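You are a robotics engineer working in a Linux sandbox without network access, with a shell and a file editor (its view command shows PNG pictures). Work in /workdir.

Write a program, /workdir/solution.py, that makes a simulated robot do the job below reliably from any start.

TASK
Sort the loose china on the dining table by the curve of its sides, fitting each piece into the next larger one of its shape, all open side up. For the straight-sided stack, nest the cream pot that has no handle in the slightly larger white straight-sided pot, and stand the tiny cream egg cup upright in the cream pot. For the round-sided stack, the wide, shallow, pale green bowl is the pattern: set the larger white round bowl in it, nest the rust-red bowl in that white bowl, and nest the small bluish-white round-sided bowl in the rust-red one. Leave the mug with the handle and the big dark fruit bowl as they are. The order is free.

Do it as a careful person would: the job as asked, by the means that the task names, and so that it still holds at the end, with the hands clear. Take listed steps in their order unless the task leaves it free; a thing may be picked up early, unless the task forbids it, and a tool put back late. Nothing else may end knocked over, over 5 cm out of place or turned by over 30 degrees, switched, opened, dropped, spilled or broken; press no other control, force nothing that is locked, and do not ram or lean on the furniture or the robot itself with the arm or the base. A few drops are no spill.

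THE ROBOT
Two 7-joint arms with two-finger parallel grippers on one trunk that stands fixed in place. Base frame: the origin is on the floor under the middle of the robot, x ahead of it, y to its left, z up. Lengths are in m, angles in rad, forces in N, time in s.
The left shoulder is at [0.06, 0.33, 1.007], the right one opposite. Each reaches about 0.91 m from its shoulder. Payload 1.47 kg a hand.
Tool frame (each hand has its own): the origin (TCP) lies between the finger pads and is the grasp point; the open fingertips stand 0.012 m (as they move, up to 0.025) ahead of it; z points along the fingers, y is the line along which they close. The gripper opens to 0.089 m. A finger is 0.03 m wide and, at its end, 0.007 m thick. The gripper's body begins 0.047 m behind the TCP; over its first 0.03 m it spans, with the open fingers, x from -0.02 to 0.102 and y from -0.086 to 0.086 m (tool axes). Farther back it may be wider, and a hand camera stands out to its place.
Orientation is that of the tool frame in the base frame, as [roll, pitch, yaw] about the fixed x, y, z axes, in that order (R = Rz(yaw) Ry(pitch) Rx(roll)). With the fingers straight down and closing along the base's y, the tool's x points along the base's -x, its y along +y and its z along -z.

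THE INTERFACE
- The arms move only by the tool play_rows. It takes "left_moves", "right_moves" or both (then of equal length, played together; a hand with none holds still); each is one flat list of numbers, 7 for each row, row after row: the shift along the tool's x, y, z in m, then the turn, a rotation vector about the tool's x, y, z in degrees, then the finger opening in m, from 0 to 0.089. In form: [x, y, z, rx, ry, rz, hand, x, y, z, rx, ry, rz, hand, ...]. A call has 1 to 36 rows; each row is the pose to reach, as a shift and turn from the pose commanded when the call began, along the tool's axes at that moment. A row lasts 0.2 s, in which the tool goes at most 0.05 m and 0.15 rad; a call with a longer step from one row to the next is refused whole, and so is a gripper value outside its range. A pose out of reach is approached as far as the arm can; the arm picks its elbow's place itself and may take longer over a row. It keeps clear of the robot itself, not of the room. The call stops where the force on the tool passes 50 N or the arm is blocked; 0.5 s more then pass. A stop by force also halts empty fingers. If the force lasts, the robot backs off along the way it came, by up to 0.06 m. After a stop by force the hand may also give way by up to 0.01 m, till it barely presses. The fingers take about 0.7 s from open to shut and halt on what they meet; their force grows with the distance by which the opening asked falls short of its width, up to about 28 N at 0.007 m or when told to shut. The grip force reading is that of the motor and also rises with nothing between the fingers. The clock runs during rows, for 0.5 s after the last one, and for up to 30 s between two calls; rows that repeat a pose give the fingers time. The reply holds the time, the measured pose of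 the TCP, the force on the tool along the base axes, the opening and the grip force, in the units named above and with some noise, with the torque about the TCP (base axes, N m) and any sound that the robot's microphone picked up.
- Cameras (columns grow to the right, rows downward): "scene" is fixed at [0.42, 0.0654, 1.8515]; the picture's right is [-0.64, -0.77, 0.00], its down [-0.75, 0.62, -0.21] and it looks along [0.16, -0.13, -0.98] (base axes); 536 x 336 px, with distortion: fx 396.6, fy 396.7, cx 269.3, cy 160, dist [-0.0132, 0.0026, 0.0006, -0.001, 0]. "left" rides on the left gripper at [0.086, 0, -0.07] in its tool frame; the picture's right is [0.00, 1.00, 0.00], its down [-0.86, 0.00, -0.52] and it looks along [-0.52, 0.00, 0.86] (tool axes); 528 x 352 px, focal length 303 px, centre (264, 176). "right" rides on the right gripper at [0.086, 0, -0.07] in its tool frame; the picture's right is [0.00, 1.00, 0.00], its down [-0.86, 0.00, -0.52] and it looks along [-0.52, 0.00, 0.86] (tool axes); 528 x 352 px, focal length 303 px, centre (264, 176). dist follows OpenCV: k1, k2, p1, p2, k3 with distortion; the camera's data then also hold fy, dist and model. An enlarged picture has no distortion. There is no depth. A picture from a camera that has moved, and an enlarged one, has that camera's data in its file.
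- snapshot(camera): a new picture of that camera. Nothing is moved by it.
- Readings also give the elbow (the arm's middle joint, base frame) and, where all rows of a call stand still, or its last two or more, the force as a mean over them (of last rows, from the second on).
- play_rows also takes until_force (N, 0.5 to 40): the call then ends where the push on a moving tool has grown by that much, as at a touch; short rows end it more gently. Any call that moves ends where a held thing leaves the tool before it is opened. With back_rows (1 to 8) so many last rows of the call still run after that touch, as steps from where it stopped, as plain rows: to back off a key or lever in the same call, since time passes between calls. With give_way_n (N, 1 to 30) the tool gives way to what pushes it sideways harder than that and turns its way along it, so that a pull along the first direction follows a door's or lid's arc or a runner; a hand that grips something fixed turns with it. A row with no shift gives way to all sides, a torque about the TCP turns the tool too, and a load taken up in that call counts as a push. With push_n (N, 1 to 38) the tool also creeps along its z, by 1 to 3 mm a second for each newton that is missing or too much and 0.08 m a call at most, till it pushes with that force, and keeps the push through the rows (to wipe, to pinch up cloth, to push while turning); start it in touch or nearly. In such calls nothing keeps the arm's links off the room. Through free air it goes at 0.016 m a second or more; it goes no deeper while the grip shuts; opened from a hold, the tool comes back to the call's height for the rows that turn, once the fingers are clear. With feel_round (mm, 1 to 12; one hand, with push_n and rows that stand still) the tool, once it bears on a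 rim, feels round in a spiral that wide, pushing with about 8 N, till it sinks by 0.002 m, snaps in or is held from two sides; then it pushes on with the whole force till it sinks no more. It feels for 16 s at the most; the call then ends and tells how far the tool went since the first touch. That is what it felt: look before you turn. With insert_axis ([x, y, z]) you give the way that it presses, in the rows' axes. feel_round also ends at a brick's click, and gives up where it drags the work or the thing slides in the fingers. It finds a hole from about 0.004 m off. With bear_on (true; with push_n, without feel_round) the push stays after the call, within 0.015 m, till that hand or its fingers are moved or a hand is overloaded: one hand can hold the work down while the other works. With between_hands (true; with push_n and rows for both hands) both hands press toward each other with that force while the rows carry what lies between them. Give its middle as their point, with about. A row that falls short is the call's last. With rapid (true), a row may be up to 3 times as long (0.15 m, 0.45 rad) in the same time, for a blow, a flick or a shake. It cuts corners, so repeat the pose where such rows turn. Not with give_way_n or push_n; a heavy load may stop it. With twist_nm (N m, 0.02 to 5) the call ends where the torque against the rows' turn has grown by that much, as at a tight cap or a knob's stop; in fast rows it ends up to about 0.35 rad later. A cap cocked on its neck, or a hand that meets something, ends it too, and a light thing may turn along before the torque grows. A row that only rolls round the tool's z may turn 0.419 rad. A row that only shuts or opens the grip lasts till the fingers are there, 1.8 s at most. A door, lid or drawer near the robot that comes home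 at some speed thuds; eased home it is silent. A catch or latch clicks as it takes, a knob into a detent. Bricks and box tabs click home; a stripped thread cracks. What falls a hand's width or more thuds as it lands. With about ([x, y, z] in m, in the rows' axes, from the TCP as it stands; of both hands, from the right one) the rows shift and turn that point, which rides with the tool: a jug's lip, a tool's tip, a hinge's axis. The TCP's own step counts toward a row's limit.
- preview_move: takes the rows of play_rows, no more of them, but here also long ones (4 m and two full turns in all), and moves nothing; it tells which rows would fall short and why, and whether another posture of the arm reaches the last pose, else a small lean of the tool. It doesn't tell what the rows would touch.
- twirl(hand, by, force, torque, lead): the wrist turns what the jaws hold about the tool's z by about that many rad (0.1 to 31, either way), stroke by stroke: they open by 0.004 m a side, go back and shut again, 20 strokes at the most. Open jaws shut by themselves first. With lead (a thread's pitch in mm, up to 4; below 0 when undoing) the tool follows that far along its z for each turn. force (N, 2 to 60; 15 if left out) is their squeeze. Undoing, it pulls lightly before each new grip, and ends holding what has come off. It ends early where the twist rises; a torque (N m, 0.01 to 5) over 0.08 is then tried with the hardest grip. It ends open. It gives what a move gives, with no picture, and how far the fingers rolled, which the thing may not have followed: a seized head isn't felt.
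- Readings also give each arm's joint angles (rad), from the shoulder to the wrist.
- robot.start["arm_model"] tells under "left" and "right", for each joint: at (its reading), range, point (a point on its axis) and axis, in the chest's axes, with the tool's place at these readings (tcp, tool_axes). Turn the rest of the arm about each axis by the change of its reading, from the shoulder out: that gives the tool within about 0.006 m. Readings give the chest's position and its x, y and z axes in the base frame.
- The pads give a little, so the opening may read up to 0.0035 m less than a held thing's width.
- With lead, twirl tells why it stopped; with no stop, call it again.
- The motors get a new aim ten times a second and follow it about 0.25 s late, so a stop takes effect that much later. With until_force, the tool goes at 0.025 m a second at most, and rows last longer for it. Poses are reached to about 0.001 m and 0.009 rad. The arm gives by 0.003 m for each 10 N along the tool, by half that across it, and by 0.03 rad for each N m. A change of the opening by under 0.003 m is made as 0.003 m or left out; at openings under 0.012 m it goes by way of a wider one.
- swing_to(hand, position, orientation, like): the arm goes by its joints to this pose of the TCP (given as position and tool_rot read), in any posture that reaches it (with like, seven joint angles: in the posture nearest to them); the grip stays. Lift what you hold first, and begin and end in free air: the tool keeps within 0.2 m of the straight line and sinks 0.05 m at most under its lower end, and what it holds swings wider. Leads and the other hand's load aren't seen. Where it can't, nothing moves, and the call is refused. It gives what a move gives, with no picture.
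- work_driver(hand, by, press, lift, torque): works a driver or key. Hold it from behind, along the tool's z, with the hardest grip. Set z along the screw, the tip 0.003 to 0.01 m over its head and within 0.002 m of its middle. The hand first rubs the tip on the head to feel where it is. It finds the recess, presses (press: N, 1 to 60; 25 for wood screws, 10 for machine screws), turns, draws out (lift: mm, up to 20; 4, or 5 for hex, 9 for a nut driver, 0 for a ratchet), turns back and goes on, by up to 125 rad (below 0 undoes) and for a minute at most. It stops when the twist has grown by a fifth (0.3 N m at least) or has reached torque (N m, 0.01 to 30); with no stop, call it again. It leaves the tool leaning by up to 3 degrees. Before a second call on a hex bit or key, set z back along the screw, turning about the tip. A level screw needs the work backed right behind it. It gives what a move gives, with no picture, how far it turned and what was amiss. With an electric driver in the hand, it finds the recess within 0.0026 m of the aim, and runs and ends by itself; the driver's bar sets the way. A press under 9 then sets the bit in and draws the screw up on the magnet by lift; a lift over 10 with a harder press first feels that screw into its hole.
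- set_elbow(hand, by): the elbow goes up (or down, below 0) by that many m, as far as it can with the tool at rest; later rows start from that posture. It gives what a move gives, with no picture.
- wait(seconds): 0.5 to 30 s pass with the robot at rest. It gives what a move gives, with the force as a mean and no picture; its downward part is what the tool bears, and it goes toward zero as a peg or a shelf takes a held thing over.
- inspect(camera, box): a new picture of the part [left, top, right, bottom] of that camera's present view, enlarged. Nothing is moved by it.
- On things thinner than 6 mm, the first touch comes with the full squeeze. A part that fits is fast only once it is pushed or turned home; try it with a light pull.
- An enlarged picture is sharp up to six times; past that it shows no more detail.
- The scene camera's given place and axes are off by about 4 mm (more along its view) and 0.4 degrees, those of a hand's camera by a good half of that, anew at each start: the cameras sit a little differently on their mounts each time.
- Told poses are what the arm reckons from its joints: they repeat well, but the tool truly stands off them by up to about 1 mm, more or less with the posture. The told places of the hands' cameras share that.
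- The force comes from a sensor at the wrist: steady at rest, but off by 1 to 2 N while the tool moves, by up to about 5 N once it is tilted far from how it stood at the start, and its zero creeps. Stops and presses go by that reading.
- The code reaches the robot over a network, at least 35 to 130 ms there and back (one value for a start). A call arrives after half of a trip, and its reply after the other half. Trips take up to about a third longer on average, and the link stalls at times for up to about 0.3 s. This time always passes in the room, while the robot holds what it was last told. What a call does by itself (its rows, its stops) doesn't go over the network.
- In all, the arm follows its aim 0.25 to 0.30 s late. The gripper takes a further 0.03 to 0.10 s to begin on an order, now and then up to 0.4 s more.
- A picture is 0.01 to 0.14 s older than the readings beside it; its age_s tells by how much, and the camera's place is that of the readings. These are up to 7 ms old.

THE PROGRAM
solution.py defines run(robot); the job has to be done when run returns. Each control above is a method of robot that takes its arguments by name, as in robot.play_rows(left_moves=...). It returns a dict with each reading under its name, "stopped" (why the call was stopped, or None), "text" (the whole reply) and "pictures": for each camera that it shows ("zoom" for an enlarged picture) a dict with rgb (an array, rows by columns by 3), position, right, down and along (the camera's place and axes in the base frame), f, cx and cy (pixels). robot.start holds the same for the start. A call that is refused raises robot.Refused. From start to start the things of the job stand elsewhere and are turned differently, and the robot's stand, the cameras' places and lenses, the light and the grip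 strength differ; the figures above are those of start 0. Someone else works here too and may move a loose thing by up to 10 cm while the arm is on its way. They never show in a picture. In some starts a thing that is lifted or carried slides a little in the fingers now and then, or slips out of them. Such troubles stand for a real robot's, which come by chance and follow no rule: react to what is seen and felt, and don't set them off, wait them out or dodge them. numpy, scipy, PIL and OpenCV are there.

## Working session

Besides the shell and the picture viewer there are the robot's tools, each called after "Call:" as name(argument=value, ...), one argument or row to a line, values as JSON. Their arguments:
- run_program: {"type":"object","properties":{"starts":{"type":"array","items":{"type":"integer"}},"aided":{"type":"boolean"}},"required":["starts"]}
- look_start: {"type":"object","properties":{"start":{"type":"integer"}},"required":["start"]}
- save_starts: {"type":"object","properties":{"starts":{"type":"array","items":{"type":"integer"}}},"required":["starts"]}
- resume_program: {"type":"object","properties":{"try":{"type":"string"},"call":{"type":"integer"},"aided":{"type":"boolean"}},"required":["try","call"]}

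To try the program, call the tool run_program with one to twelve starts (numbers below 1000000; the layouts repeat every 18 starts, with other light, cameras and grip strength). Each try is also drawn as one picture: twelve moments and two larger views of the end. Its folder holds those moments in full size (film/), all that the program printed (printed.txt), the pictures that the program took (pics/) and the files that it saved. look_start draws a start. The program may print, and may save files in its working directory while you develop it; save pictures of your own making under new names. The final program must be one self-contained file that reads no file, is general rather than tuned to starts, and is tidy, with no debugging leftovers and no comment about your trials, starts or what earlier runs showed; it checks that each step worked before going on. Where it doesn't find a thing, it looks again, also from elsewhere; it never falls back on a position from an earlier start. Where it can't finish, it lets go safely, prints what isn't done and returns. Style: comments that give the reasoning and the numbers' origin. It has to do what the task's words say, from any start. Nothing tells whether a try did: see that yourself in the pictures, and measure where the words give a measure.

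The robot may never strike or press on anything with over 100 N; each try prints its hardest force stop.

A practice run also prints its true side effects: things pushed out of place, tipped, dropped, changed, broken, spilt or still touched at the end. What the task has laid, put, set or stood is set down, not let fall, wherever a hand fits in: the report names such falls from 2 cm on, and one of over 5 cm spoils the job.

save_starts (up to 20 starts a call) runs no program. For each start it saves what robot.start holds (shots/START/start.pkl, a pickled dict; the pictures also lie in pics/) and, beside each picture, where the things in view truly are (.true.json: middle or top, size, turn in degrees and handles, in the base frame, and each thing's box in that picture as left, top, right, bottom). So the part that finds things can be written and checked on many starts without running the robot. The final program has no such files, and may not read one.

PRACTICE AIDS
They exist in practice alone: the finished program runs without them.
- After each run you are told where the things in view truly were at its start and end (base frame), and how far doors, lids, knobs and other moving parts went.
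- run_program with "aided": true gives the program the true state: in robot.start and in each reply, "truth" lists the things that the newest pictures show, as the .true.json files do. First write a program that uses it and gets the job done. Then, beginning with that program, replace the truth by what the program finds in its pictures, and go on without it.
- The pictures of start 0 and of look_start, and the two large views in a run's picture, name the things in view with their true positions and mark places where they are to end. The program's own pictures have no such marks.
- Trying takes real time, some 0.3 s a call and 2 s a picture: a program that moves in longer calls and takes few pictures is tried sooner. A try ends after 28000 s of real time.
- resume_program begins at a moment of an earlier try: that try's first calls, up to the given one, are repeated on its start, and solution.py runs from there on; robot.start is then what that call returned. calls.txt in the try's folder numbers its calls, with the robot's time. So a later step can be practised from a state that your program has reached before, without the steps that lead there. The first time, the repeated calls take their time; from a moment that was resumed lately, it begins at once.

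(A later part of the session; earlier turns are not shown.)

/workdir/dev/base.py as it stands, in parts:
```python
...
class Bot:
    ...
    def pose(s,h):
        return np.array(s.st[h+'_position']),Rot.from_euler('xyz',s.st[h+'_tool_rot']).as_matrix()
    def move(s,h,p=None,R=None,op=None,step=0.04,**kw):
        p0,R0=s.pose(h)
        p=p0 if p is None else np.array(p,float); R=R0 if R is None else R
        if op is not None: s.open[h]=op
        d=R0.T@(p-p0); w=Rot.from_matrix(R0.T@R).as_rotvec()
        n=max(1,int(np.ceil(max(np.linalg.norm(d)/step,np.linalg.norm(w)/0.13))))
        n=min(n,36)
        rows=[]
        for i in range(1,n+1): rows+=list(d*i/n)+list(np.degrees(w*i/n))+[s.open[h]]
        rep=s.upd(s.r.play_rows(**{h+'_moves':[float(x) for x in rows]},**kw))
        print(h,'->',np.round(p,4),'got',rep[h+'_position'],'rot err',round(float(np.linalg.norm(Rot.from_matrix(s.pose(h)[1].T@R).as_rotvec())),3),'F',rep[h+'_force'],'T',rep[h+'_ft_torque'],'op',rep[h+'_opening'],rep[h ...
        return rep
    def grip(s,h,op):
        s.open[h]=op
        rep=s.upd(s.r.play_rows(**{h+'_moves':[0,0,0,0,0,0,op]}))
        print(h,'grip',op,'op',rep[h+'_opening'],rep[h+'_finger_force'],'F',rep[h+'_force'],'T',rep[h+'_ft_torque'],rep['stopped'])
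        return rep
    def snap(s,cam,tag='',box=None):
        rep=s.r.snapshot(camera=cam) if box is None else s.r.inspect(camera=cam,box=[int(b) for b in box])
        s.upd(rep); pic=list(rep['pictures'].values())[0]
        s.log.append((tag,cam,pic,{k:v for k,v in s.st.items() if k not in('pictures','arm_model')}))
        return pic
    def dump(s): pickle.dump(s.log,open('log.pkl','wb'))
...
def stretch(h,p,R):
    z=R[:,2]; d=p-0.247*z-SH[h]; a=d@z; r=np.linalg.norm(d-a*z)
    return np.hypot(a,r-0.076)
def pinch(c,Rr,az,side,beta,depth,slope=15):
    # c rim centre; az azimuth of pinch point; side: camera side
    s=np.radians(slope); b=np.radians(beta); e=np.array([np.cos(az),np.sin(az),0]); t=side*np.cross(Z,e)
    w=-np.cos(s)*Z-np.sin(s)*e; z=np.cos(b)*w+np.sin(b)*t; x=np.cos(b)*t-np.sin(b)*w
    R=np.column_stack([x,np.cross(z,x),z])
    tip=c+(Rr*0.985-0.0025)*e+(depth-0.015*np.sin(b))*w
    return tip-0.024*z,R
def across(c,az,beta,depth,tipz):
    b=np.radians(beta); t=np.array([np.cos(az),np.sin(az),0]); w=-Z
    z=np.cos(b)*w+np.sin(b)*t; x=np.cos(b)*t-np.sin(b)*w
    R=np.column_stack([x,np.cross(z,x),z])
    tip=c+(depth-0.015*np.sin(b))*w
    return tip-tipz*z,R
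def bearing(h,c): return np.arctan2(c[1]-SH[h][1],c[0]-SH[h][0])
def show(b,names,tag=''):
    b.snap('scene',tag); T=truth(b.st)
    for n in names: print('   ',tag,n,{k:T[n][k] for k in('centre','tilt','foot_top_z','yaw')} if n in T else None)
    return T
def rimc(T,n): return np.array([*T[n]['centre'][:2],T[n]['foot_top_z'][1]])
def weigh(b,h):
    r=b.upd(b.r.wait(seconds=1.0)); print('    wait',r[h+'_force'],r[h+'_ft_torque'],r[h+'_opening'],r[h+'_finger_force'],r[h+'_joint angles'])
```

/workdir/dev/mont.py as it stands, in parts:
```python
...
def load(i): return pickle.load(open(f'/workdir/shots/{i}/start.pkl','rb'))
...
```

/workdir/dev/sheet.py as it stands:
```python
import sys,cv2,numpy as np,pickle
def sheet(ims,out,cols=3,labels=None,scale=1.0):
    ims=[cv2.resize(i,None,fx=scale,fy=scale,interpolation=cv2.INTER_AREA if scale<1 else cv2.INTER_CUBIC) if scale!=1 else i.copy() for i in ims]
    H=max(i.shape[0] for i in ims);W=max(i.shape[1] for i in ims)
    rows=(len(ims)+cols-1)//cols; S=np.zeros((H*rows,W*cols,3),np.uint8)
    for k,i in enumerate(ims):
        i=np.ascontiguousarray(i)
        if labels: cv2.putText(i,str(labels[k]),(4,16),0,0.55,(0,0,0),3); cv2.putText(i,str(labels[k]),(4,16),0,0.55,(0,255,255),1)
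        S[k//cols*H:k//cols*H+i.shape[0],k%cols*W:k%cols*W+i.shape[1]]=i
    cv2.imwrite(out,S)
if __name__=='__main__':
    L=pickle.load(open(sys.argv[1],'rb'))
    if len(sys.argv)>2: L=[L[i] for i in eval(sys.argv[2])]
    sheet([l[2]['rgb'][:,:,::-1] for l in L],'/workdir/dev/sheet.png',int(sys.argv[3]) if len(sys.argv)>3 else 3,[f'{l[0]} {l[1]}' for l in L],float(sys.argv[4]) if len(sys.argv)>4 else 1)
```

View /workdir/dev/sheet.png

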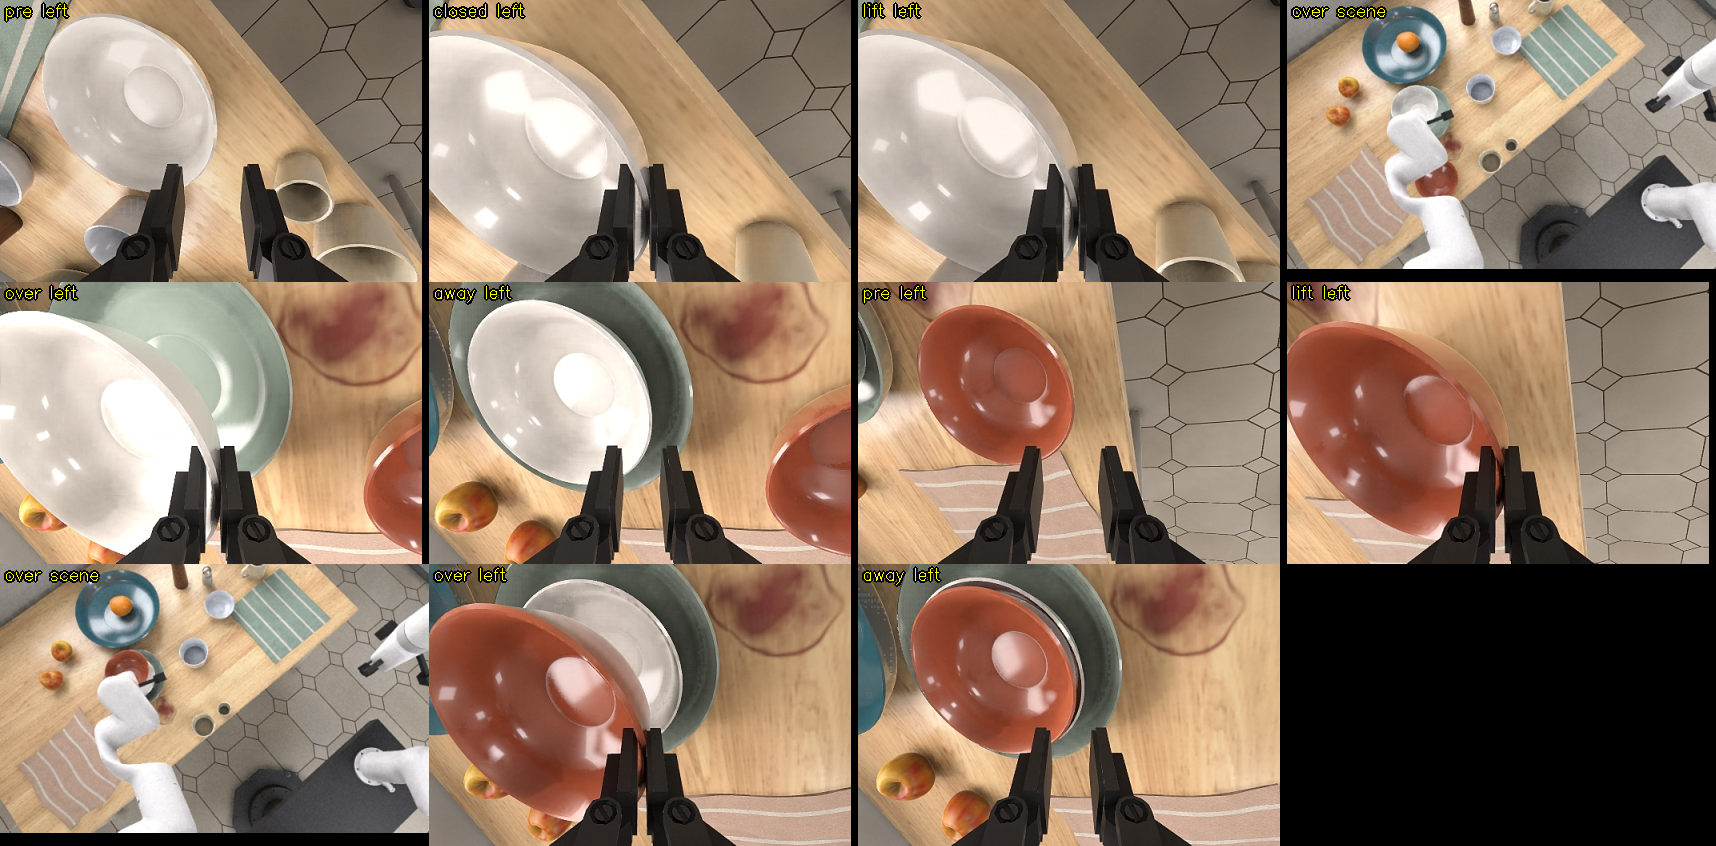

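```bash
cd /workdir && cat > dev/reach.py <<'E'
import sys; sys.path.insert(0,'/workdir/dev')
from base import *; import json
def layout(i):
    allt={}
    for c in ('scene','left','right'):
        for o in json.load(open(f'/workdir/shots/{i}/pics/000_{c}.true.json'))['things']: allt.setdefault(o['name'],o)
    return {n:np.array((o.get('centre') or o.get('top') or [0,0])[:2]) for n,o in allt.items()}
def minbeta(h,xy,z,r,kind):
    c=np.array([*xy,z]); b0=bearing(h,c)
    for beta in range(0,61,5):
        for ph in range(0,91,10):
            if kind=='p': p,R=pinch(c,r,b0+np.pi+np.radians(ph),1,beta,0.015)
            else: p,R=across(c,b0,beta,0.01,0.017)
            if max(stretch(h,p,R),stretch(h,p+0.07*Z,R))<0.642: return beta
    return 99
if __name__=='__main__':
  for i in range(18):
    L=layout(i); out=f'{i:2d} '
    for n,t,r,k in [('cereal bowl','pasta bowl4',.075,'p'),('soup bowl','pasta bowl4',.07,'p'),('dessert dish','pasta bowl4',.055,'p'),('sugar pot','sugar basin1',0,'a'),('egg cup','sugar pot',0,'a')]:
        out+=f' | {n[:4]} '+' '.join(f"{h[0]}:{minbeta(h,L[n],.815,r,k):2d}/{minbeta(h,L[t],.825,r,k):2d}" for h in ('left','right'))
    print(out)
E
python3 dev/reach.py; tail -3 runs/004_start0/calls.txt
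```

```text
 0  | cere l: 0/ 0 r: 0/25 | soup l: 0/ 0 r: 0/25 | dess l:99/ 0 r: 0/30 | suga l: 0/25 r: 0/ 5 | egg  l: 0/ 0 r: 0/ 0
 1  | cere l:40/20 r: 0/25 | soup l: 0/20 r: 0/25 | dess l:99/25 r: 0/30 | suga l:20/99 r: 0/15 | egg  l:10/20 r: 0/ 0
 2  | cere l: 0/ 0 r: 0/25 | soup l: 0/ 0 r: 0/25 | dess l:99/ 0 r: 0/30 | suga l: 0/55 r: 0/20 | egg  l: 0/ 0 r: 0/ 0
 3  | cere l: 0/ 0 r: 0/25 | soup l: 0/ 0 r: 0/25 | dess l:99/ 0 r: 0/30 | suga l: 0/50 r: 0/20 | egg  l: 0/ 0 r: 0/ 0
 4  | cere l: 0/ 0 r: 0/50 | soup l: 0/ 0 r: 0/55 | dess l:99/ 0 r: 0/60 | suga l: 0/10 r: 0/15 | egg  l: 0/ 0 r:10/ 0
 5  | cere l: 0/ 0 r: 0/25 | soup l: 0/ 0 r: 0/25 | dess l:55/ 0 r: 0/30 | suga l: 0/20 r: 0/10 | egg  l: 0/ 0 r: 0/ 0
 6  | cere l: 0/ 0 r: 0/25 | soup l: 0/ 0 r: 0/25 | dess l:99/ 0 r: 0/30 | suga l: 0/25 r: 0/10 | egg  l: 0/ 0 r: 0/ 0
 7  | cere l: 0/ 0 r: 0/25 | soup l: 0/ 0 r: 0/25 | dess l:99/ 0 r: 0/30 | suga l: 0/45 r: 0/20 | egg  l:10/ 0 r: 0/ 0
 8  | cere l:25/ 0 r: 0/ 0 | soup l: 0/ 0 r: 0/ 0 | dess l:99/ 0 r: 0/ 5 | suga l:15/99 r: 0/20 | egg  l: 0/15 r: 0/ 0
 9  | cere l: 0/ 0 r: 0/25 | soup l: 0/ 0 r: 0/25 | dess l:99/ 0 r: 0/30 | suga l: 0/25 r: 0/10 | egg  l: 0/ 0 r: 0/ 0
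10  | cere l: 0/ 0 r: 0/35 | soup l: 0/ 0 r: 0/35 | dess l:50/ 0 r: 0/40 | suga l: 0/35 r: 0/25 | egg  l: 0/ 0 r: 0/ 0
11  | cere l: 0/ 0 r: 0/50 | soup l: 0/ 0 r:10/55 | dess l:30/ 0 r: 0/60 | suga l: 0/25 r: 0/20 | egg  l: 0/ 0 r: 0/ 0
12  | cere l:25/ 5 r: 0/30 | soup l: 0/10 r: 0/35 | dess l:99/20 r: 5/35 | suga l: 5/40 r: 0/15 | egg  l:10/ 5 r: 5/ 0
13  | cere l: 0/ 0 r: 0/25 | soup l: 0/ 0 r: 0/25 | dess l:99/ 0 r: 0/30 | suga l: 0/45 r: 0/10 | egg  l: 0/ 0 r: 0/ 0
14  | cere l: 0/ 0 r: 0/10 | soup l: 0/ 0 r: 0/15 | dess l:99/ 0 r: 0/20 | suga l: 0/55 r: 0/15 | egg  l: 0/ 0 r: 0/ 0
15  | cere l: 0/ 0 r: 0/50 | soup l: 0/ 0 r: 0/55 | dess l:99/ 0 r: 0/60 | suga l: 0/25 r: 0/25 | egg  l: 0/ 0 r: 0/ 0
16  | cere l: 0/ 0 r: 0/25 | soup l: 0/ 0 r: 0/25 | dess l:99/ 0 r: 0/30 | suga l: 0/35 r: 0/15 | egg  l: 0/ 0 r: 0/ 0
17  | cere l: 0/ 0 r: 0/ 0 | soup l: 0/ 0 r: 0/ 0 | dess l:99/ 0 r: 0/ 5 | suga l: 5/45 r: 0/10 | egg  l: 0/ 5 r: 0/ 0
53 56.7 s preview_move
54 56.8 s preview_move
55 56.9 s preview_move
```

```bash
cd /workdir && python3 - <<'E'
import re
s=open('dev/base.py').read()
s=s.replace("""print(h,'->',np.round(p,4),'got',rep[h+'_position'],'rot err',round(float(np.linalg.norm(Rot.from_matrix(s.pose(h)[1].T@R).as_rotvec())),3),'F',rep[h+'_force'],'T',rep[h+'_ft_torque'],'op',rep[h+'_opening'],rep[h+'_finger_force'],rep['stopped'],'t',rep['t'])""",
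"""print(h[0],'miss mm',np.round((np.array(rep[h+'_position'])-p)*1000,1),'rot',round(float(np.linalg.norm(Rot.from_matrix(s.pose(h)[1].T@R).as_rotvec())),3),'F',rep[h+'_force'],'op',rep[h+'_opening'],(rep['stopped'] or '')[:90])""")
s=s.replace("rep[h+'_finger_force'],r[h+'_joint angles'])","rep[h+'_finger_force'])").replace(",r[h+'_joint angles'])",")")
open('dev/base.py','w').write(s)
E
cat > dev/e4.py <<'E'
def run(robot):
    b=Bot(robot); b.open['left']=0.02
    b.move('left',[0.45,0.35,1.05]); T=show(b,[])
    h='right'
    c=rimc(T,'dessert dish'); ph=np.radians(-45); beta=30; d=0.016
    p,R=pinch(c,0.055,bearing(h,c)+np.pi+ph,-1,beta,d); print(R.round(2),stretch(h,p,R))
    b.move(h,[0.6,-0.3,1.0],R,0.03); b.move(h,p-0.08*R[:,2],R); b.snap(h,'pre'); b.move(h,p,R,until_force=6); weigh(b,h)
    b.grip(h,0); show(b,['dessert dish'],'closed')
    b.move(h,p+0.02*Z,R); weigh(b,h); show(b,['dessert dish'],'lift'); b.snap(h,'lift')
    b.move(h,p+0.09*Z,R)
    c2=rimc(T,'soup bowl')-0.008*Z; az=bearing(h,c2)+np.pi+ph; c2=c2-0.005*np.array([np.cos(az),np.sin(az),0]); p2,R2=pinch(c2,0.055,az,-1,beta,d); print(stretch(h,p2,R2))
    b.move(h,[*p2[:2],p[2]+0.09],R2); weigh(b,h); show(b,['dessert dish'],'over'); b.snap(h,'over')
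    b.move(h,p2+0.035*Z,R2); b.move(h,p2-0.005*Z,R2,until_force=3); weigh(b,h); show(b,['dessert dish','soup bowl'],'down'); b.snap(h,'down')
    b.grip(h,0.012); show(b,['dessert dish','soup bowl'],'open'); b.move(h,p2-0.07*R2[:,2],R2); T=show(b,['dessert dish','soup bowl','cereal bowl','pasta bowl'],'away'); b.snap(h,'away')
    # cream pot
    for n,tn,beta,d,op,tipz,dz in [('sugar pot','sugar basin',20,0.010,0.089,0.0158,0.0),('egg cup','sugar pot',20,0.010,0.07,0.022,-0.002)]:
        c=rimc(T,n); p,R=across(c,bearing(h,c),beta,d,tipz)
        b.move(h,p+0.10*Z,R,op); b.move(h,p+0.05*Z,R); b.snap(h,'pre'); b.move(h,p,R,until_force=6); weigh(b,h); b.snap(h,'at')
        b.grip(h,0); show(b,[n],'closed')
        b.move(h,p+0.02*Z,R); weigh(b,h); show(b,[n],'lift'); b.snap(h,'lift')
        b.move(h,p+0.08*Z,R)
        c2=rimc(T,tn)+dz*Z; p2,R2=across(c2,bearing(h,c2),beta,d,tipz); print(stretch(h,p2,R2))
        b.move(h,[*p2[:2],p[2]+0.08],R2); weigh(b,h); show(b,[n],'over'); b.snap(h,'over')
        b.move(h,p2+0.025*Z,R2); b.move(h,p2-0.005*Z,R2,until_force=3); weigh(b,h); show(b,[n,tn],'down'); b.snap(h,'down')
        rep=b.grip(h,min(0.089,b.st[h+'_opening']+0.008)); print([k for k in rep if not k.startswith(('left','right'))]); show(b,[n,tn],'open'); b.move(h,p2+0.07*Z,R2); T=show(b,[n,tn],'away'); b.snap(h,'away')
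    b.dump()
E
cat dev/base.py dev/e4.py > solution.py
```

```text
(no output)
```

Call:
resume_program(
  try="004_start0",
  call=51,
  aided=true,
)

```text
start 0: the program ran to its end; ended at 136 s after 82 calls; force stops 0; side effects: none; picture: runs/005_start0/film.png
truly, at the start (base frame, m): sugar pot middle [0.532, 0.029, 0.788], turned -95.0 degrees; sugar basin1 top [0.748, -0.105, 0.765], turned 8.0 degrees; egg cup middle [0.53, -0.059, 0.784], turned 4.0 degrees; counter sugar top [0.532, 0.029, 0.765], turned -95.0 degrees; cereal bowl middle [0.589, -0.204, 0.788], turned 11.0 degrees; pasta bowl4 top [0.81, 0.11, 0.767], turned 90.0 degrees; soup bowl middle [0.597, 0.2, 0.791], turned 77.0 degrees; cereal bowl4 top [0.589, -0.204, 0.767], turned 11.0 degrees; dessert dish middle [0.834, -0.292, 0.783], turned 1.0 degrees; soup bowl3 top [0.597, 0.2, 0.767], turned 77.0 degrees
truly, at the end (base frame, m): sugar pot middle [0.531, 0.028, 0.788], turned -96.0 degrees; sugar basin1 top [0.748, -0.105, 0.765], turned 8.0 degrees; egg cup middle [0.529, -0.122, 0.782], turned -4.0 degrees; counter sugar top [0.531, 0.028, 0.765], turned -96.0 degrees; cereal bowl middle [0.806, 0.111, 0.795], turned 39.0 degrees; pasta bowl4 top [0.81, 0.11, 0.767], turned 90.0 degrees; soup bowl middle [0.806, 0.11, 0.805], turned 75.0 degrees; cereal bowl4 top [0.806, 0.111, 0.774], turned 39.0 degrees; dessert dish middle [0.809, 0.105, 0.804], turned 94.0 degrees; soup bowl3 top [0.806, 0.11, 0.781], turned 75.0 degrees; sugar basin middle [0.748, -0.105, 0.79], turned 8.0 degrees; pasta bowl middle [0.81, 0.11, 0.783], turned 90.0 degrees; napkin middle [0.697, 0.453, 0.761], its own corners [[0.867, 0.32, 0.762], [0.833, 0.6, 0.764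], [0.547, 0.575, 0.761], [0.58, 0.296, 0.761]], 100% lying open
truly, parts that move: right dining table drawer slides from 0 (shut) to 605 (open) mm: 0 at the start, 0 to 0 on the way, 0 at the end; left dining table drawer slides from 0 (shut) to 605 (open) mm: 0 at the start, 0 to 0 on the way, 0 at the end
e': [0.748, -0.105, 0.79], 'tilt': 0, 'foot_top_z': [0.76, 0.82], 'yaw': 8.0}
r miss mm [-0.3 -0.  -0.6] rot 0.003 F [-0.5, -0.3, -0.3] op 0.0081 
    away sugar pot {'centre': [0.531, 0.028, 0.788], 'tilt': 0, 'foot_top_z': [0.76, 0.815], 'yaw': -96.0}
    away sugar basin {'centre': [0.748, -0.105, 0.79], 'tilt': 0, 'foot_top_z': [0.76, 0.82], 'yaw': 8.0}
r miss mm [ 0.3 -0.4  0.3] rot 0.005 F [-0.1, -0.2, 0.1] op 0.0699 
r miss mm [ 0.   1.2 -0.2] rot 0.004 F [-0.3, -0.1, -0.4] op 0.0699 
r miss mm [-0.1 -1.  -0. ] rot 0.008 F [-0.2, -0.4, -0.3] op 0.0699 
    wait [-0.3, -0.4, -0.3] [0.05, -0.06, 0.0] 0.0699 0.2
right grip 0 op 0.0473 27.6 F [-0.6, -0.1, -0.1] T [0.02, -0.08, -0.02] None
    closed egg cup {'centre': [0.531, -0.06, 0.784], 'tilt': 0, 'foot_top_z': [0.76, 0.808], 'yaw': 4.0}
r miss mm [ 0.1 -0.3 -0.8] rot 0.004 F [-0.1, -0.3, -0.9] op 0.0473 
    wait [-0.2, -0.2, -0.8] [0.01, -0.03, -0.01] 0.0473 27.7
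    lift egg cup {'centre': [0.531, -0.059, 0.803], 'tilt': 0, 'foot_top_z': [0.779, 0.827], 'yaw': 3.0}
r miss mm [0.2 0.2 0.4] rot 0.005 F [-0.7, 0.2, 0.0] op 0.0229 stopped in row 2 (right hand): the held thing left the tool; the commanded pose is now the
0.4291010491613051
r miss mm [ 0.9 -0.  -0.4] rot 0.006 F [-0.9, -0.6, -0.3] op 0.0 
    wait [-0.7, -0.4, -0.3] [0.06, -0.11, -0.02] 0.0 22.0
    over egg cup {'centre': [0.529, -0.122, 0.782], 'tilt': 87, 'foot_top_z': [0.758, 0.806], 'yaw': -4.0}
r miss mm [-0.7  0.2 -0.2] rot 0.006 F [-0.5, -0.5, -0.5] op 0.0 
r miss mm [-0.  -0.  -0.3] rot 0.008 F [-0.6, 0.0, -0.1] op 0.0 
    wait [-0.6, 0.0, -0.1] [-0.01, -0.09, -0.03] 0.0 21.8
    down egg cup {'centre': [0.529, -0.122, 0.782], 'tilt': 87, 'foot_top_z': [0.758, 0.806], 'yaw': -4.0}
    down sugar pot {'centre': [0.531, 0.028, 0.788], 'tilt': 0, 'foot_top_z': [0.76, 0.815], 'yaw': -96.0}
right grip 0.008 op 0.0081 0.1 F [-0.8, 0.0, 0.0] T [-0.01, -0.11, -0.03] None
['stopped', 'text', 't', 'chest position', 'chest axes', 'truth', 'pictures']
    open egg cup {'centre': [0.529, -0.122, 0.782], 'tilt': 87, 'foot_top_z': [0.758, 0.806], 'yaw': -4.0}
    open sugar pot {'centre': [0.531, 0.028, 0.788], 'tilt': 0, 'foot_top_z': [0.76, 0.815], 'yaw': -96.0}
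r miss mm [ 0.3 -0.2 -0.2] rot 0.004 F [0.0, 0.5, -0.5] op 0.0081 
    away egg cup {'centre': [0.529, -0.122, 0.782], 'tilt': 87, 'foot_top_z': [0.758, 0.806], 'yaw': -4.0}
    away sugar pot {'centre': [0.531, 0.028, 0.788], 'tilt': 0, 'foot_top_z': [0.76, 0.815], 'yaw': -96.0}
```

```bash
cd /workdir && cut -c1-200 runs/005_start0/printed.txt | head -75; python3 dev/sheet.py runs/005_start0/log.pkl "[i for i,l in enumerate(L) if l[1]!='scene']" 5 0.7
```

```text
l miss mm [ 1.1  1.3 -0.3] rot 0.0 F [0.0, 0.1, 0.3] op 0.02 
[[ 0.49  0.72  0.5 ]
 [ 0.73 -0.65  0.22]
 [ 0.48  0.26 -0.84]] 0.5363431685896997
r miss mm [ 0.2 -0.7 -0.3] rot 0.003 F [0.4, -0.4, -0.5] op 0.0299 
r miss mm [0.2 0.9 0.7] rot 0.004 F [-0.5, 0.0, 0.1] op 0.0299 
r miss mm [-0.8  0.1 -0.4] rot 0.005 F [-0.5, 0.2, 0.2] op 0.0299 
    wait [-0.7, 0.2, 0.0] [-0.03, -0.09, -0.05] 0.0299 0.0
right grip 0 op 0.0067 27.8 F [-1.0, -0.2, 0.5] T [-0.03, -0.01, -0.04] None
    closed dessert dish {'centre': [0.831, -0.294, 0.785], 'tilt': 4, 'foot_top_z': [0.757, 0.812], 'yaw': -4.0}
r miss mm [-0.3 -0.3 -0.6] rot 0.003 F [-0.3, 0.2, -1.2] op 0.0067 
    wait [-0.4, 0.1, -1.2] [-0.01, 0.04, -0.03] 0.0067 28.3
    lift dessert dish {'centre': [0.831, -0.294, 0.803], 'tilt': 3, 'foot_top_z': [0.776, 0.83], 'yaw': -4.0}
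r miss mm [0.  0.6 0.3] rot 0.003 F [-0.5, 0.2, -1.2] op 0.0067 
0.630357465372534
r miss mm [  4.3 -46.2   0.6] rot 0.056 F [-0.7, 0.0, -1.2] op 0.0055 
    wait [-0.7, -0.1, -1.3] [0.0, -0.01, -0.04] 0.0055 27.3
    over dessert dish {'centre': [0.813, 0.058, 0.869], 'tilt': 4, 'foot_top_z': [0.841, 0.897], 'yaw': 21.0}
r miss mm [  3.5 -43.9  32.6] rot 0.056 F [-0.8, 0.3, -1.2] op 0.0055 
r miss mm [  3.2 -43.3  70.1] rot 0.056 F [-0.3, -0.2, -1.4] op 0.0055 
    wait [-0.3, -0.3, -1.3] [0.02, 0.04, -0.01] 0.0055 27.1
    down dessert dish {'centre': [0.812, 0.061, 0.865], 'tilt': 4, 'foot_top_z': [0.837, 0.894], 'yaw': 21.0}
    down soup bowl {'centre': [0.805, 0.111, 0.805], 'tilt': 0, 'foot_top_z': [0.774, 0.835], 'yaw': 74.0}
right grip 0.012 op 0.0119 0.0 F [-0.4, -0.5, -0.2] T [0.05, -0.07, -0.01] None
    open dessert dish {'centre': [0.809, 0.105, 0.804], 'tilt': 0, 'foot_top_z': [0.781, 0.827], 'yaw': 94.0}
    open soup bowl {'centre': [0.806, 0.11, 0.805], 'tilt': 0, 'foot_top_z': [0.774, 0.835], 'yaw': 75.0}
r miss mm [0.7 0.3 0.1] rot 0.003 F [-0.9, 0.1, 0.2] op 0.0119 
    away dessert dish {'centre': [0.809, 0.105, 0.804], 'tilt': 0, 'foot_top_z': [0.781, 0.827], 'yaw': 94.0}
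    away soup bowl {'centre': [0.806, 0.11, 0.805], 'tilt': 0, 'foot_top_z': [0.774, 0.835], 'yaw': 75.0}
    away cereal bowl {'centre': [0.806, 0.111, 0.795], 'tilt': 0, 'foot_top_z': [0.767, 0.823], 'yaw': 39.0}
    away pasta bowl {'centre': [0.81, 0.11, 0.783], 'tilt': 0, 'foot_top_z': [0.76, 0.807], 'yaw': 90.0}
r miss mm [-0.7 -0.6 -0.8] rot 0.007 F [-0.5, -0.3, -0.2] op 0.0884 
r miss mm [-0.2  0.5 -0.2] rot 0.008 F [-0.6, -0.5, 0.2] op 0.0884 
r miss mm [ 0.5 -0.2  0.4] rot 0.005 F [-0.3, 0.2, -0.2] op 0.0884 
    wait [-0.4, 0.2, -0.1] [-0.04, -0.06, -0.03] 0.0884 0.0
right grip 0 op 0.0795 27.4 F [-0.2, 0.2, -0.2] T [-0.01, -0.04, -0.03] None
    closed sugar pot {'centre': [0.533, 0.029, 0.788], 'tilt': 0, 'foot_top_z': [0.76, 0.815], 'yaw': -95.0}
r miss mm [ 0.2 -0.   0.3] rot 0.003 F [-0.1, -0.4, 0.2] op 0.078 
    wait [-0.4, 0.0, -0.1] [0.0, -0.05, -0.02] 0.0 23.3
    lift sugar pot {'centre': [0.531, 0.028, 0.788], 'tilt': 0, 'foot_top_z': [0.76, 0.815], 'yaw': -96.0}
r miss mm [ -0.4   0.5 -52.1] rot 0.006 F [-0.5, 0.2, -0.1] op 0.0 stopped in row 1 (right hand): the held thing left the tool; the commanded pose is now the
0.5633090173040014
r miss mm [-0.2  0.3  0.5] rot 0.004 F [-0.5, 0.3, 0.3] op 0.0 
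    wait [0.0, 0.3, 0.4] [-0.05, 0.01, -0.03] 0.0 23.1
    over sugar pot {'centre': [0.531, 0.028, 0.788], 'tilt': 0, 'foot_top_z': [0.76, 0.815], 'yaw': -96.0}
r miss mm [ 0.1  0.1 -0.5] rot 0.009 F [-0.3, -0.2, -0.1] op 0.0 
r miss mm [-0.5  0.2  0.4] rot 0.009 F [-0.2, -0.1, -0.2] op 0.0 
    wait [-0.4, 0.0, -0.2] [-0.01, -0.06, -0.02] 0.0 22.6
    down sugar pot {'centre': [0.531, 0.028, 0.788], 'tilt': 0, 'foot_top_z': [0.76, 0.815], 'yaw': -96.0}
    down sugar basin {'centre': [0.748, -0.105, 0.79], 'tilt': 0, 'foot_top_z': [0.76, 0.82], 'yaw': 8.0}
right grip 0.008 op 0.0081 0.0 F [-0.3, 0.1, -0.3] T [-0.02, -0.05, -0.02] None
['stopped', 'text', 't', 'chest position', 'chest axes', 'truth', 'pictures']
    open sugar pot {'centre': [0.531, 0.028, 0.788], 'tilt': 0, 'foot_top_z': [0.76, 0.815], 'yaw': -96.0}
    open sugar basin {'centre': [0.748, -0.105, 0.79], 'tilt': 0, 'foot_top_z': [0.76, 0.82], 'yaw': 8.0}
r miss mm [-0.3 -0.  -0.6] rot 0.003 F [-0.5, -0.3, -0.3] op 0.0081 
    away sugar pot {'centre': [0.531, 0.028, 0.788], 'tilt': 0, 'foot_top_z': [0.76, 0.815], 'yaw': -96.0}
    away sugar basin {'centre': [0.748, -0.105, 0.79], 'tilt': 0, 'foot_top_z': [0.76, 0.82], 'yaw': 8.0}
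r miss mm [ 0.3 -0.4  0.3] rot 0.005 F [-0.1, -0.2, 0.1] op 0.0699 
r miss mm [ 0.   1.2 -0.2] rot 0.004 F [-0.3, -0.1, -0.4] op 0.0699 
r miss mm [-0.1 -1.  -0. ] rot 0.008 F [-0.2, -0.4, -0.3] op 0.0699 
    wait [-0.3, -0.4, -0.3] [0.05, -0.06, 0.0] 0.0699 0.2
right grip 0 op 0.0473 27.6 F [-0.6, -0.1, -0.1] T [0.02, -0.08, -0.02] None
    closed egg cup {'centre': [0.531, -0.06, 0.784], 'tilt': 0, 'foot_top_z': [0.76, 0.808], 'yaw': 4.0}
r miss mm [ 0.1 -0.3 -0.8] rot 0.004 F [-0.1, -0.3, -0.9] op 0.0473 
    wait [-0.2, -0.2, -0.8] [0.01, -0.03, -0.01] 0.0473 27.7
    lift egg cup {'centre': [0.531, -0.059, 0.803], 'tilt': 0, 'foot_top_z': [0.779, 0.827], 'yaw': 3.0}
r miss mm [0.2 0.2 0.4] rot 0.005 F [-0.7, 0.2, 0.0] op 0.0229 stopped in row 2 (right hand): the held thing left the tool; the commanded pose is now the
0.4291010491613051
r miss mm [ 0.9 -0.  -0.4] rot 0.006 F [-0.9, -0.6, -0.3] op 0.0 
    wait [-0.7, -0.4, -0.3] [0.06, -0.11, -0.02] 0.0 22.0
    over egg cup {'centre': [0.529, -0.122, 0.782], 'tilt': 87, 'foot_top_z': [0.758, 0.806], 'yaw': -4.0}
r miss mm [-0.7  0.2 -0.2] rot 0.006 F [-0.5, -0.5, -0.5] op 0.0 
r miss mm [-0.  -0.  -0.3] rot 0.008 F [-0.6, 0.0, -0.1] op 0.0 
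    wait [-0.6, 0.0, -0.1] [-0.01, -0.09, -0.03] 0.0 21.8
    down egg cup {'centre': [0.529, -0.122, 0.782], 'tilt': 87, 'foot_top_z': [0.758, 0.806], 'yaw': -4.0}
```

View /workdir/dev/sheet.png

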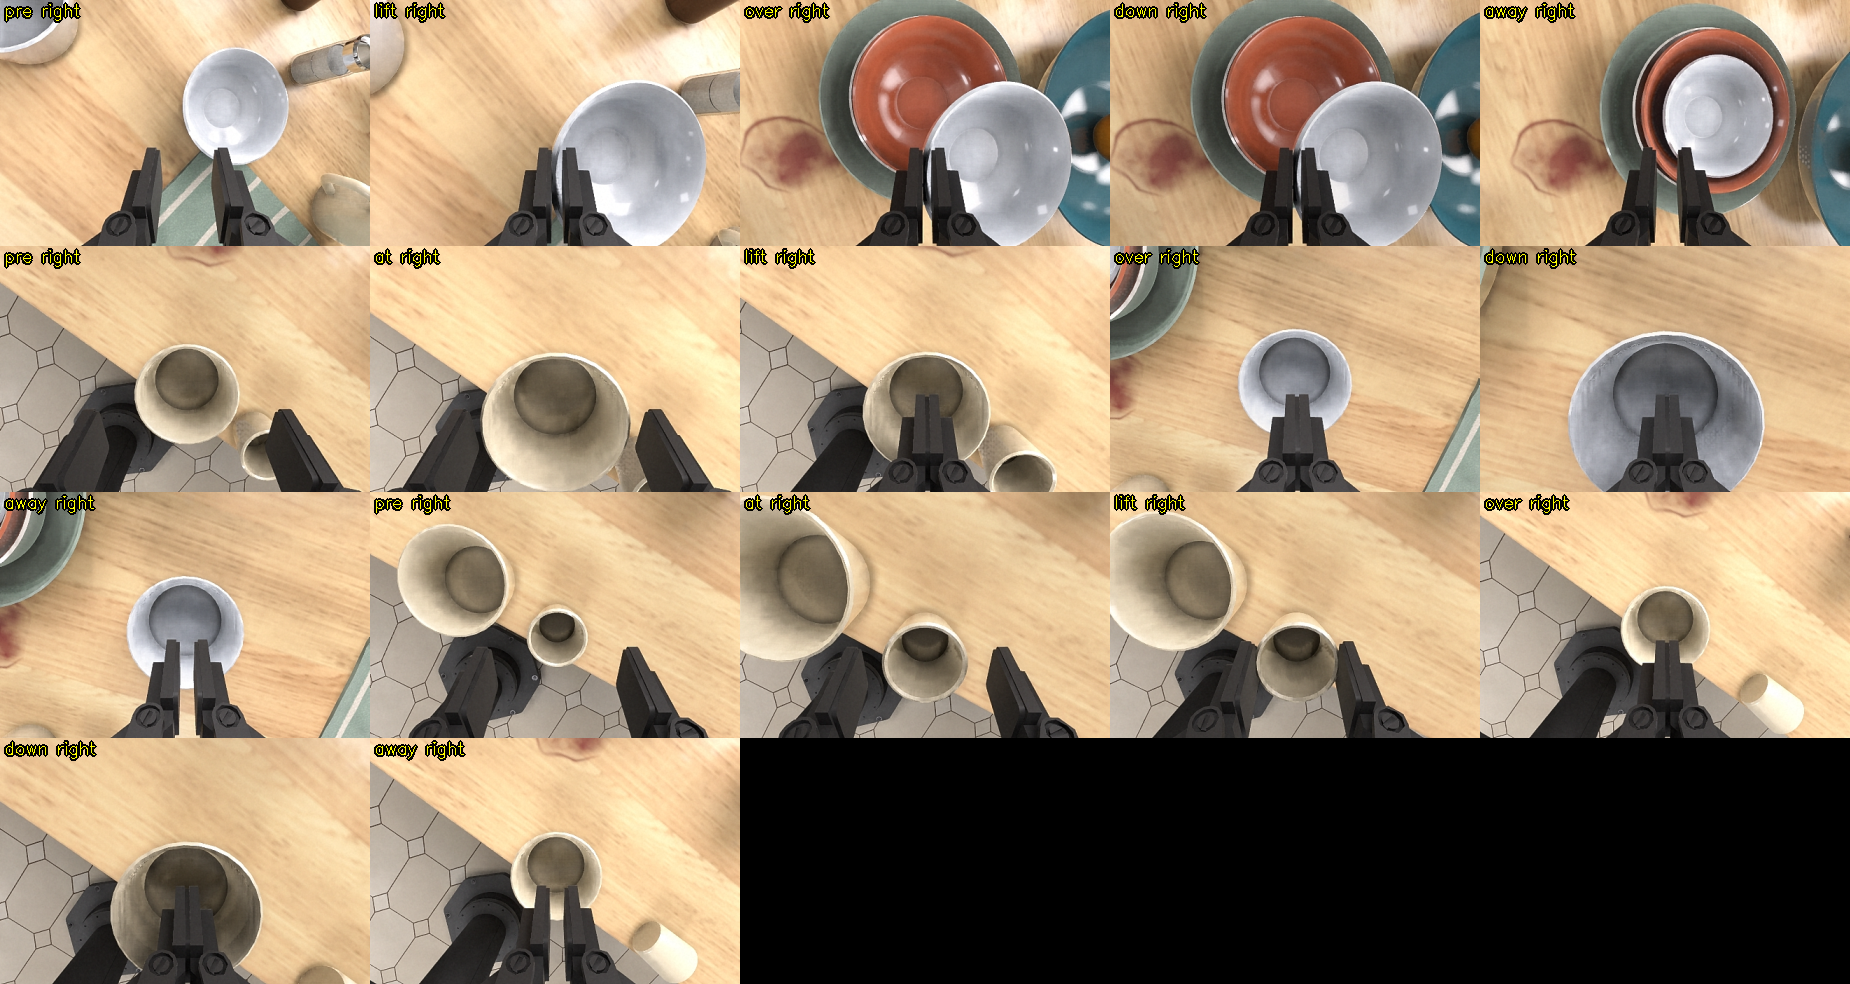

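```bash
cd /workdir && python3 - <<'E'
import pickle
L=pickle.load(open('runs/005_start0/log.pkl','rb'))
for i,(tag,cam,pic,st) in enumerate(L[:9]):
    print(i,tag,cam,st['right_joint angles'],st['right_elbow'],st['left_position'],st['left_elbow'])
print([k for k in L[5][3]])
for k,v in L[6][3].items():
    if 'short' in k or 'row' in k or 'allow' in k: print(k,v)
E
sed -n 50,75p runs/005_start0/calls.txt | tr '\n' ';'; ls runs/005_start0/film
```

```text
0  scene [1.215, -1.1, -0.714, 2.128, -0.667, 1.908, -2.559] [0.0079, -0.5701, 1.1749] [0.4511, 0.3513, 1.0497] [-0.0341, 0.376, 1.286]
1 pre right [2.496, -0.7, -2.374, 1.772, -0.546, 0.337, -0.567] [0.2561, -0.4318, 1.207] [0.4518, 0.3506, 1.0496] [-0.0341, 0.376, 1.286]
2 closed scene [2.693, -0.904, -2.532, 1.567, -0.602, 0.3, -0.534] [0.3039, -0.4139, 1.154] [0.4519, 0.3505, 1.0494] [-0.033, 0.3759, 1.2859]
3 lift scene [2.663, -0.876, -2.492, 1.571, -0.588, 0.332, -0.546] [0.298, -0.418, 1.162] [0.452, 0.3505, 1.0494] [-0.033, 0.3759, 1.2859]
4 lift right [2.663, -0.876, -2.492, 1.571, -0.588, 0.332, -0.546] [0.298, -0.418, 1.162] [0.452, 0.3505, 1.0494] [-0.033, 0.3759, 1.2859]
5 over scene [3.058, -1.452, -1.567, 0.969, -1.503, 1.061, -0.438] [0.354, -0.3019, 1.0419] [0.4519, 0.3506, 1.0494] [-0.0331, 0.3759, 1.286]
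6 over right [3.058, -1.452, -1.567, 0.969, -1.503, 1.061, -0.438] [0.354, -0.3019, 1.0419] [0.4519, 0.3506, 1.0494] [-0.0331, 0.3759, 1.286]
7 down scene [3.061, -1.456, -1.573, 0.972, -1.508, 1.054, -0.431] [0.3538, -0.301, 1.0401] [0.452, 0.3505, 1.0494] [-0.0331, 0.3759, 1.286]
8 down right [3.061, -1.456, -1.573, 0.972, -1.508, 1.054, -0.431] [0.3538, -0.301, 1.0401] [0.452, 0.3505, 1.0494] [-0.0331, 0.3759, 1.286]
['stopped', 'text', 't', 'left_position', 'left_tool_rot', 'left_force', 'left_ft_torque', 'left_opening', 'left_finger_force', 'left_joint angles', 'left_elbow', 'right_position', 'right_tool_rot', 'right_force', 'right_ft_torque', 'right_opening', 'right_finger_force', 'right_joint angles', 'right_elbow', 'chest position', 'chest axes', 'taken', 'truth', "left joints allow a turn about the tool's z of", "right joints allow a turn about the tool's z of", 'left_mean force', 'right_mean force', 'right hand out of reach, approached as far as the arm can']
left joints allow a turn about the tool's z of [2.094, -5.934]
right joints allow a turn about the tool's z of [3.491, -2.618]
50 56.4 s snapshot;51 56.5 s snapshot;52 60.0 s play_rows;53 60.1 s snapshot;54 64.3 s play_rows;55 66.0 s play_rows;56 66.1 s snapshot;57 69.9 s play_rows;58 71.5 s wait;59 72.8 s play_rows;60 72.9 s snapshot;61 73.7 s play_rows;62 75.3 s wait;63 75.4 s snapshot;64 75.5 s snapshot;65 76.7 s play_rows;66 80.2 s play_rows;67 81.8 s wait;68 81.9 s snapshot;69 82.0 s snapshot;70 83.6 s play_rows;71 84.5 s play_rows;72 86.1 s wait;73 86.2 s snapshot;74 86.3 s snapshot;75 87.3 s play_rows;00_0s.png
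01_18s.png
02_37s.png
03_60s.png
04_72s.png
05_82s.png
06_87s.png
07_98s.png
08_110s.png
09_122s.png
10_133s.png
11_136s.png
```

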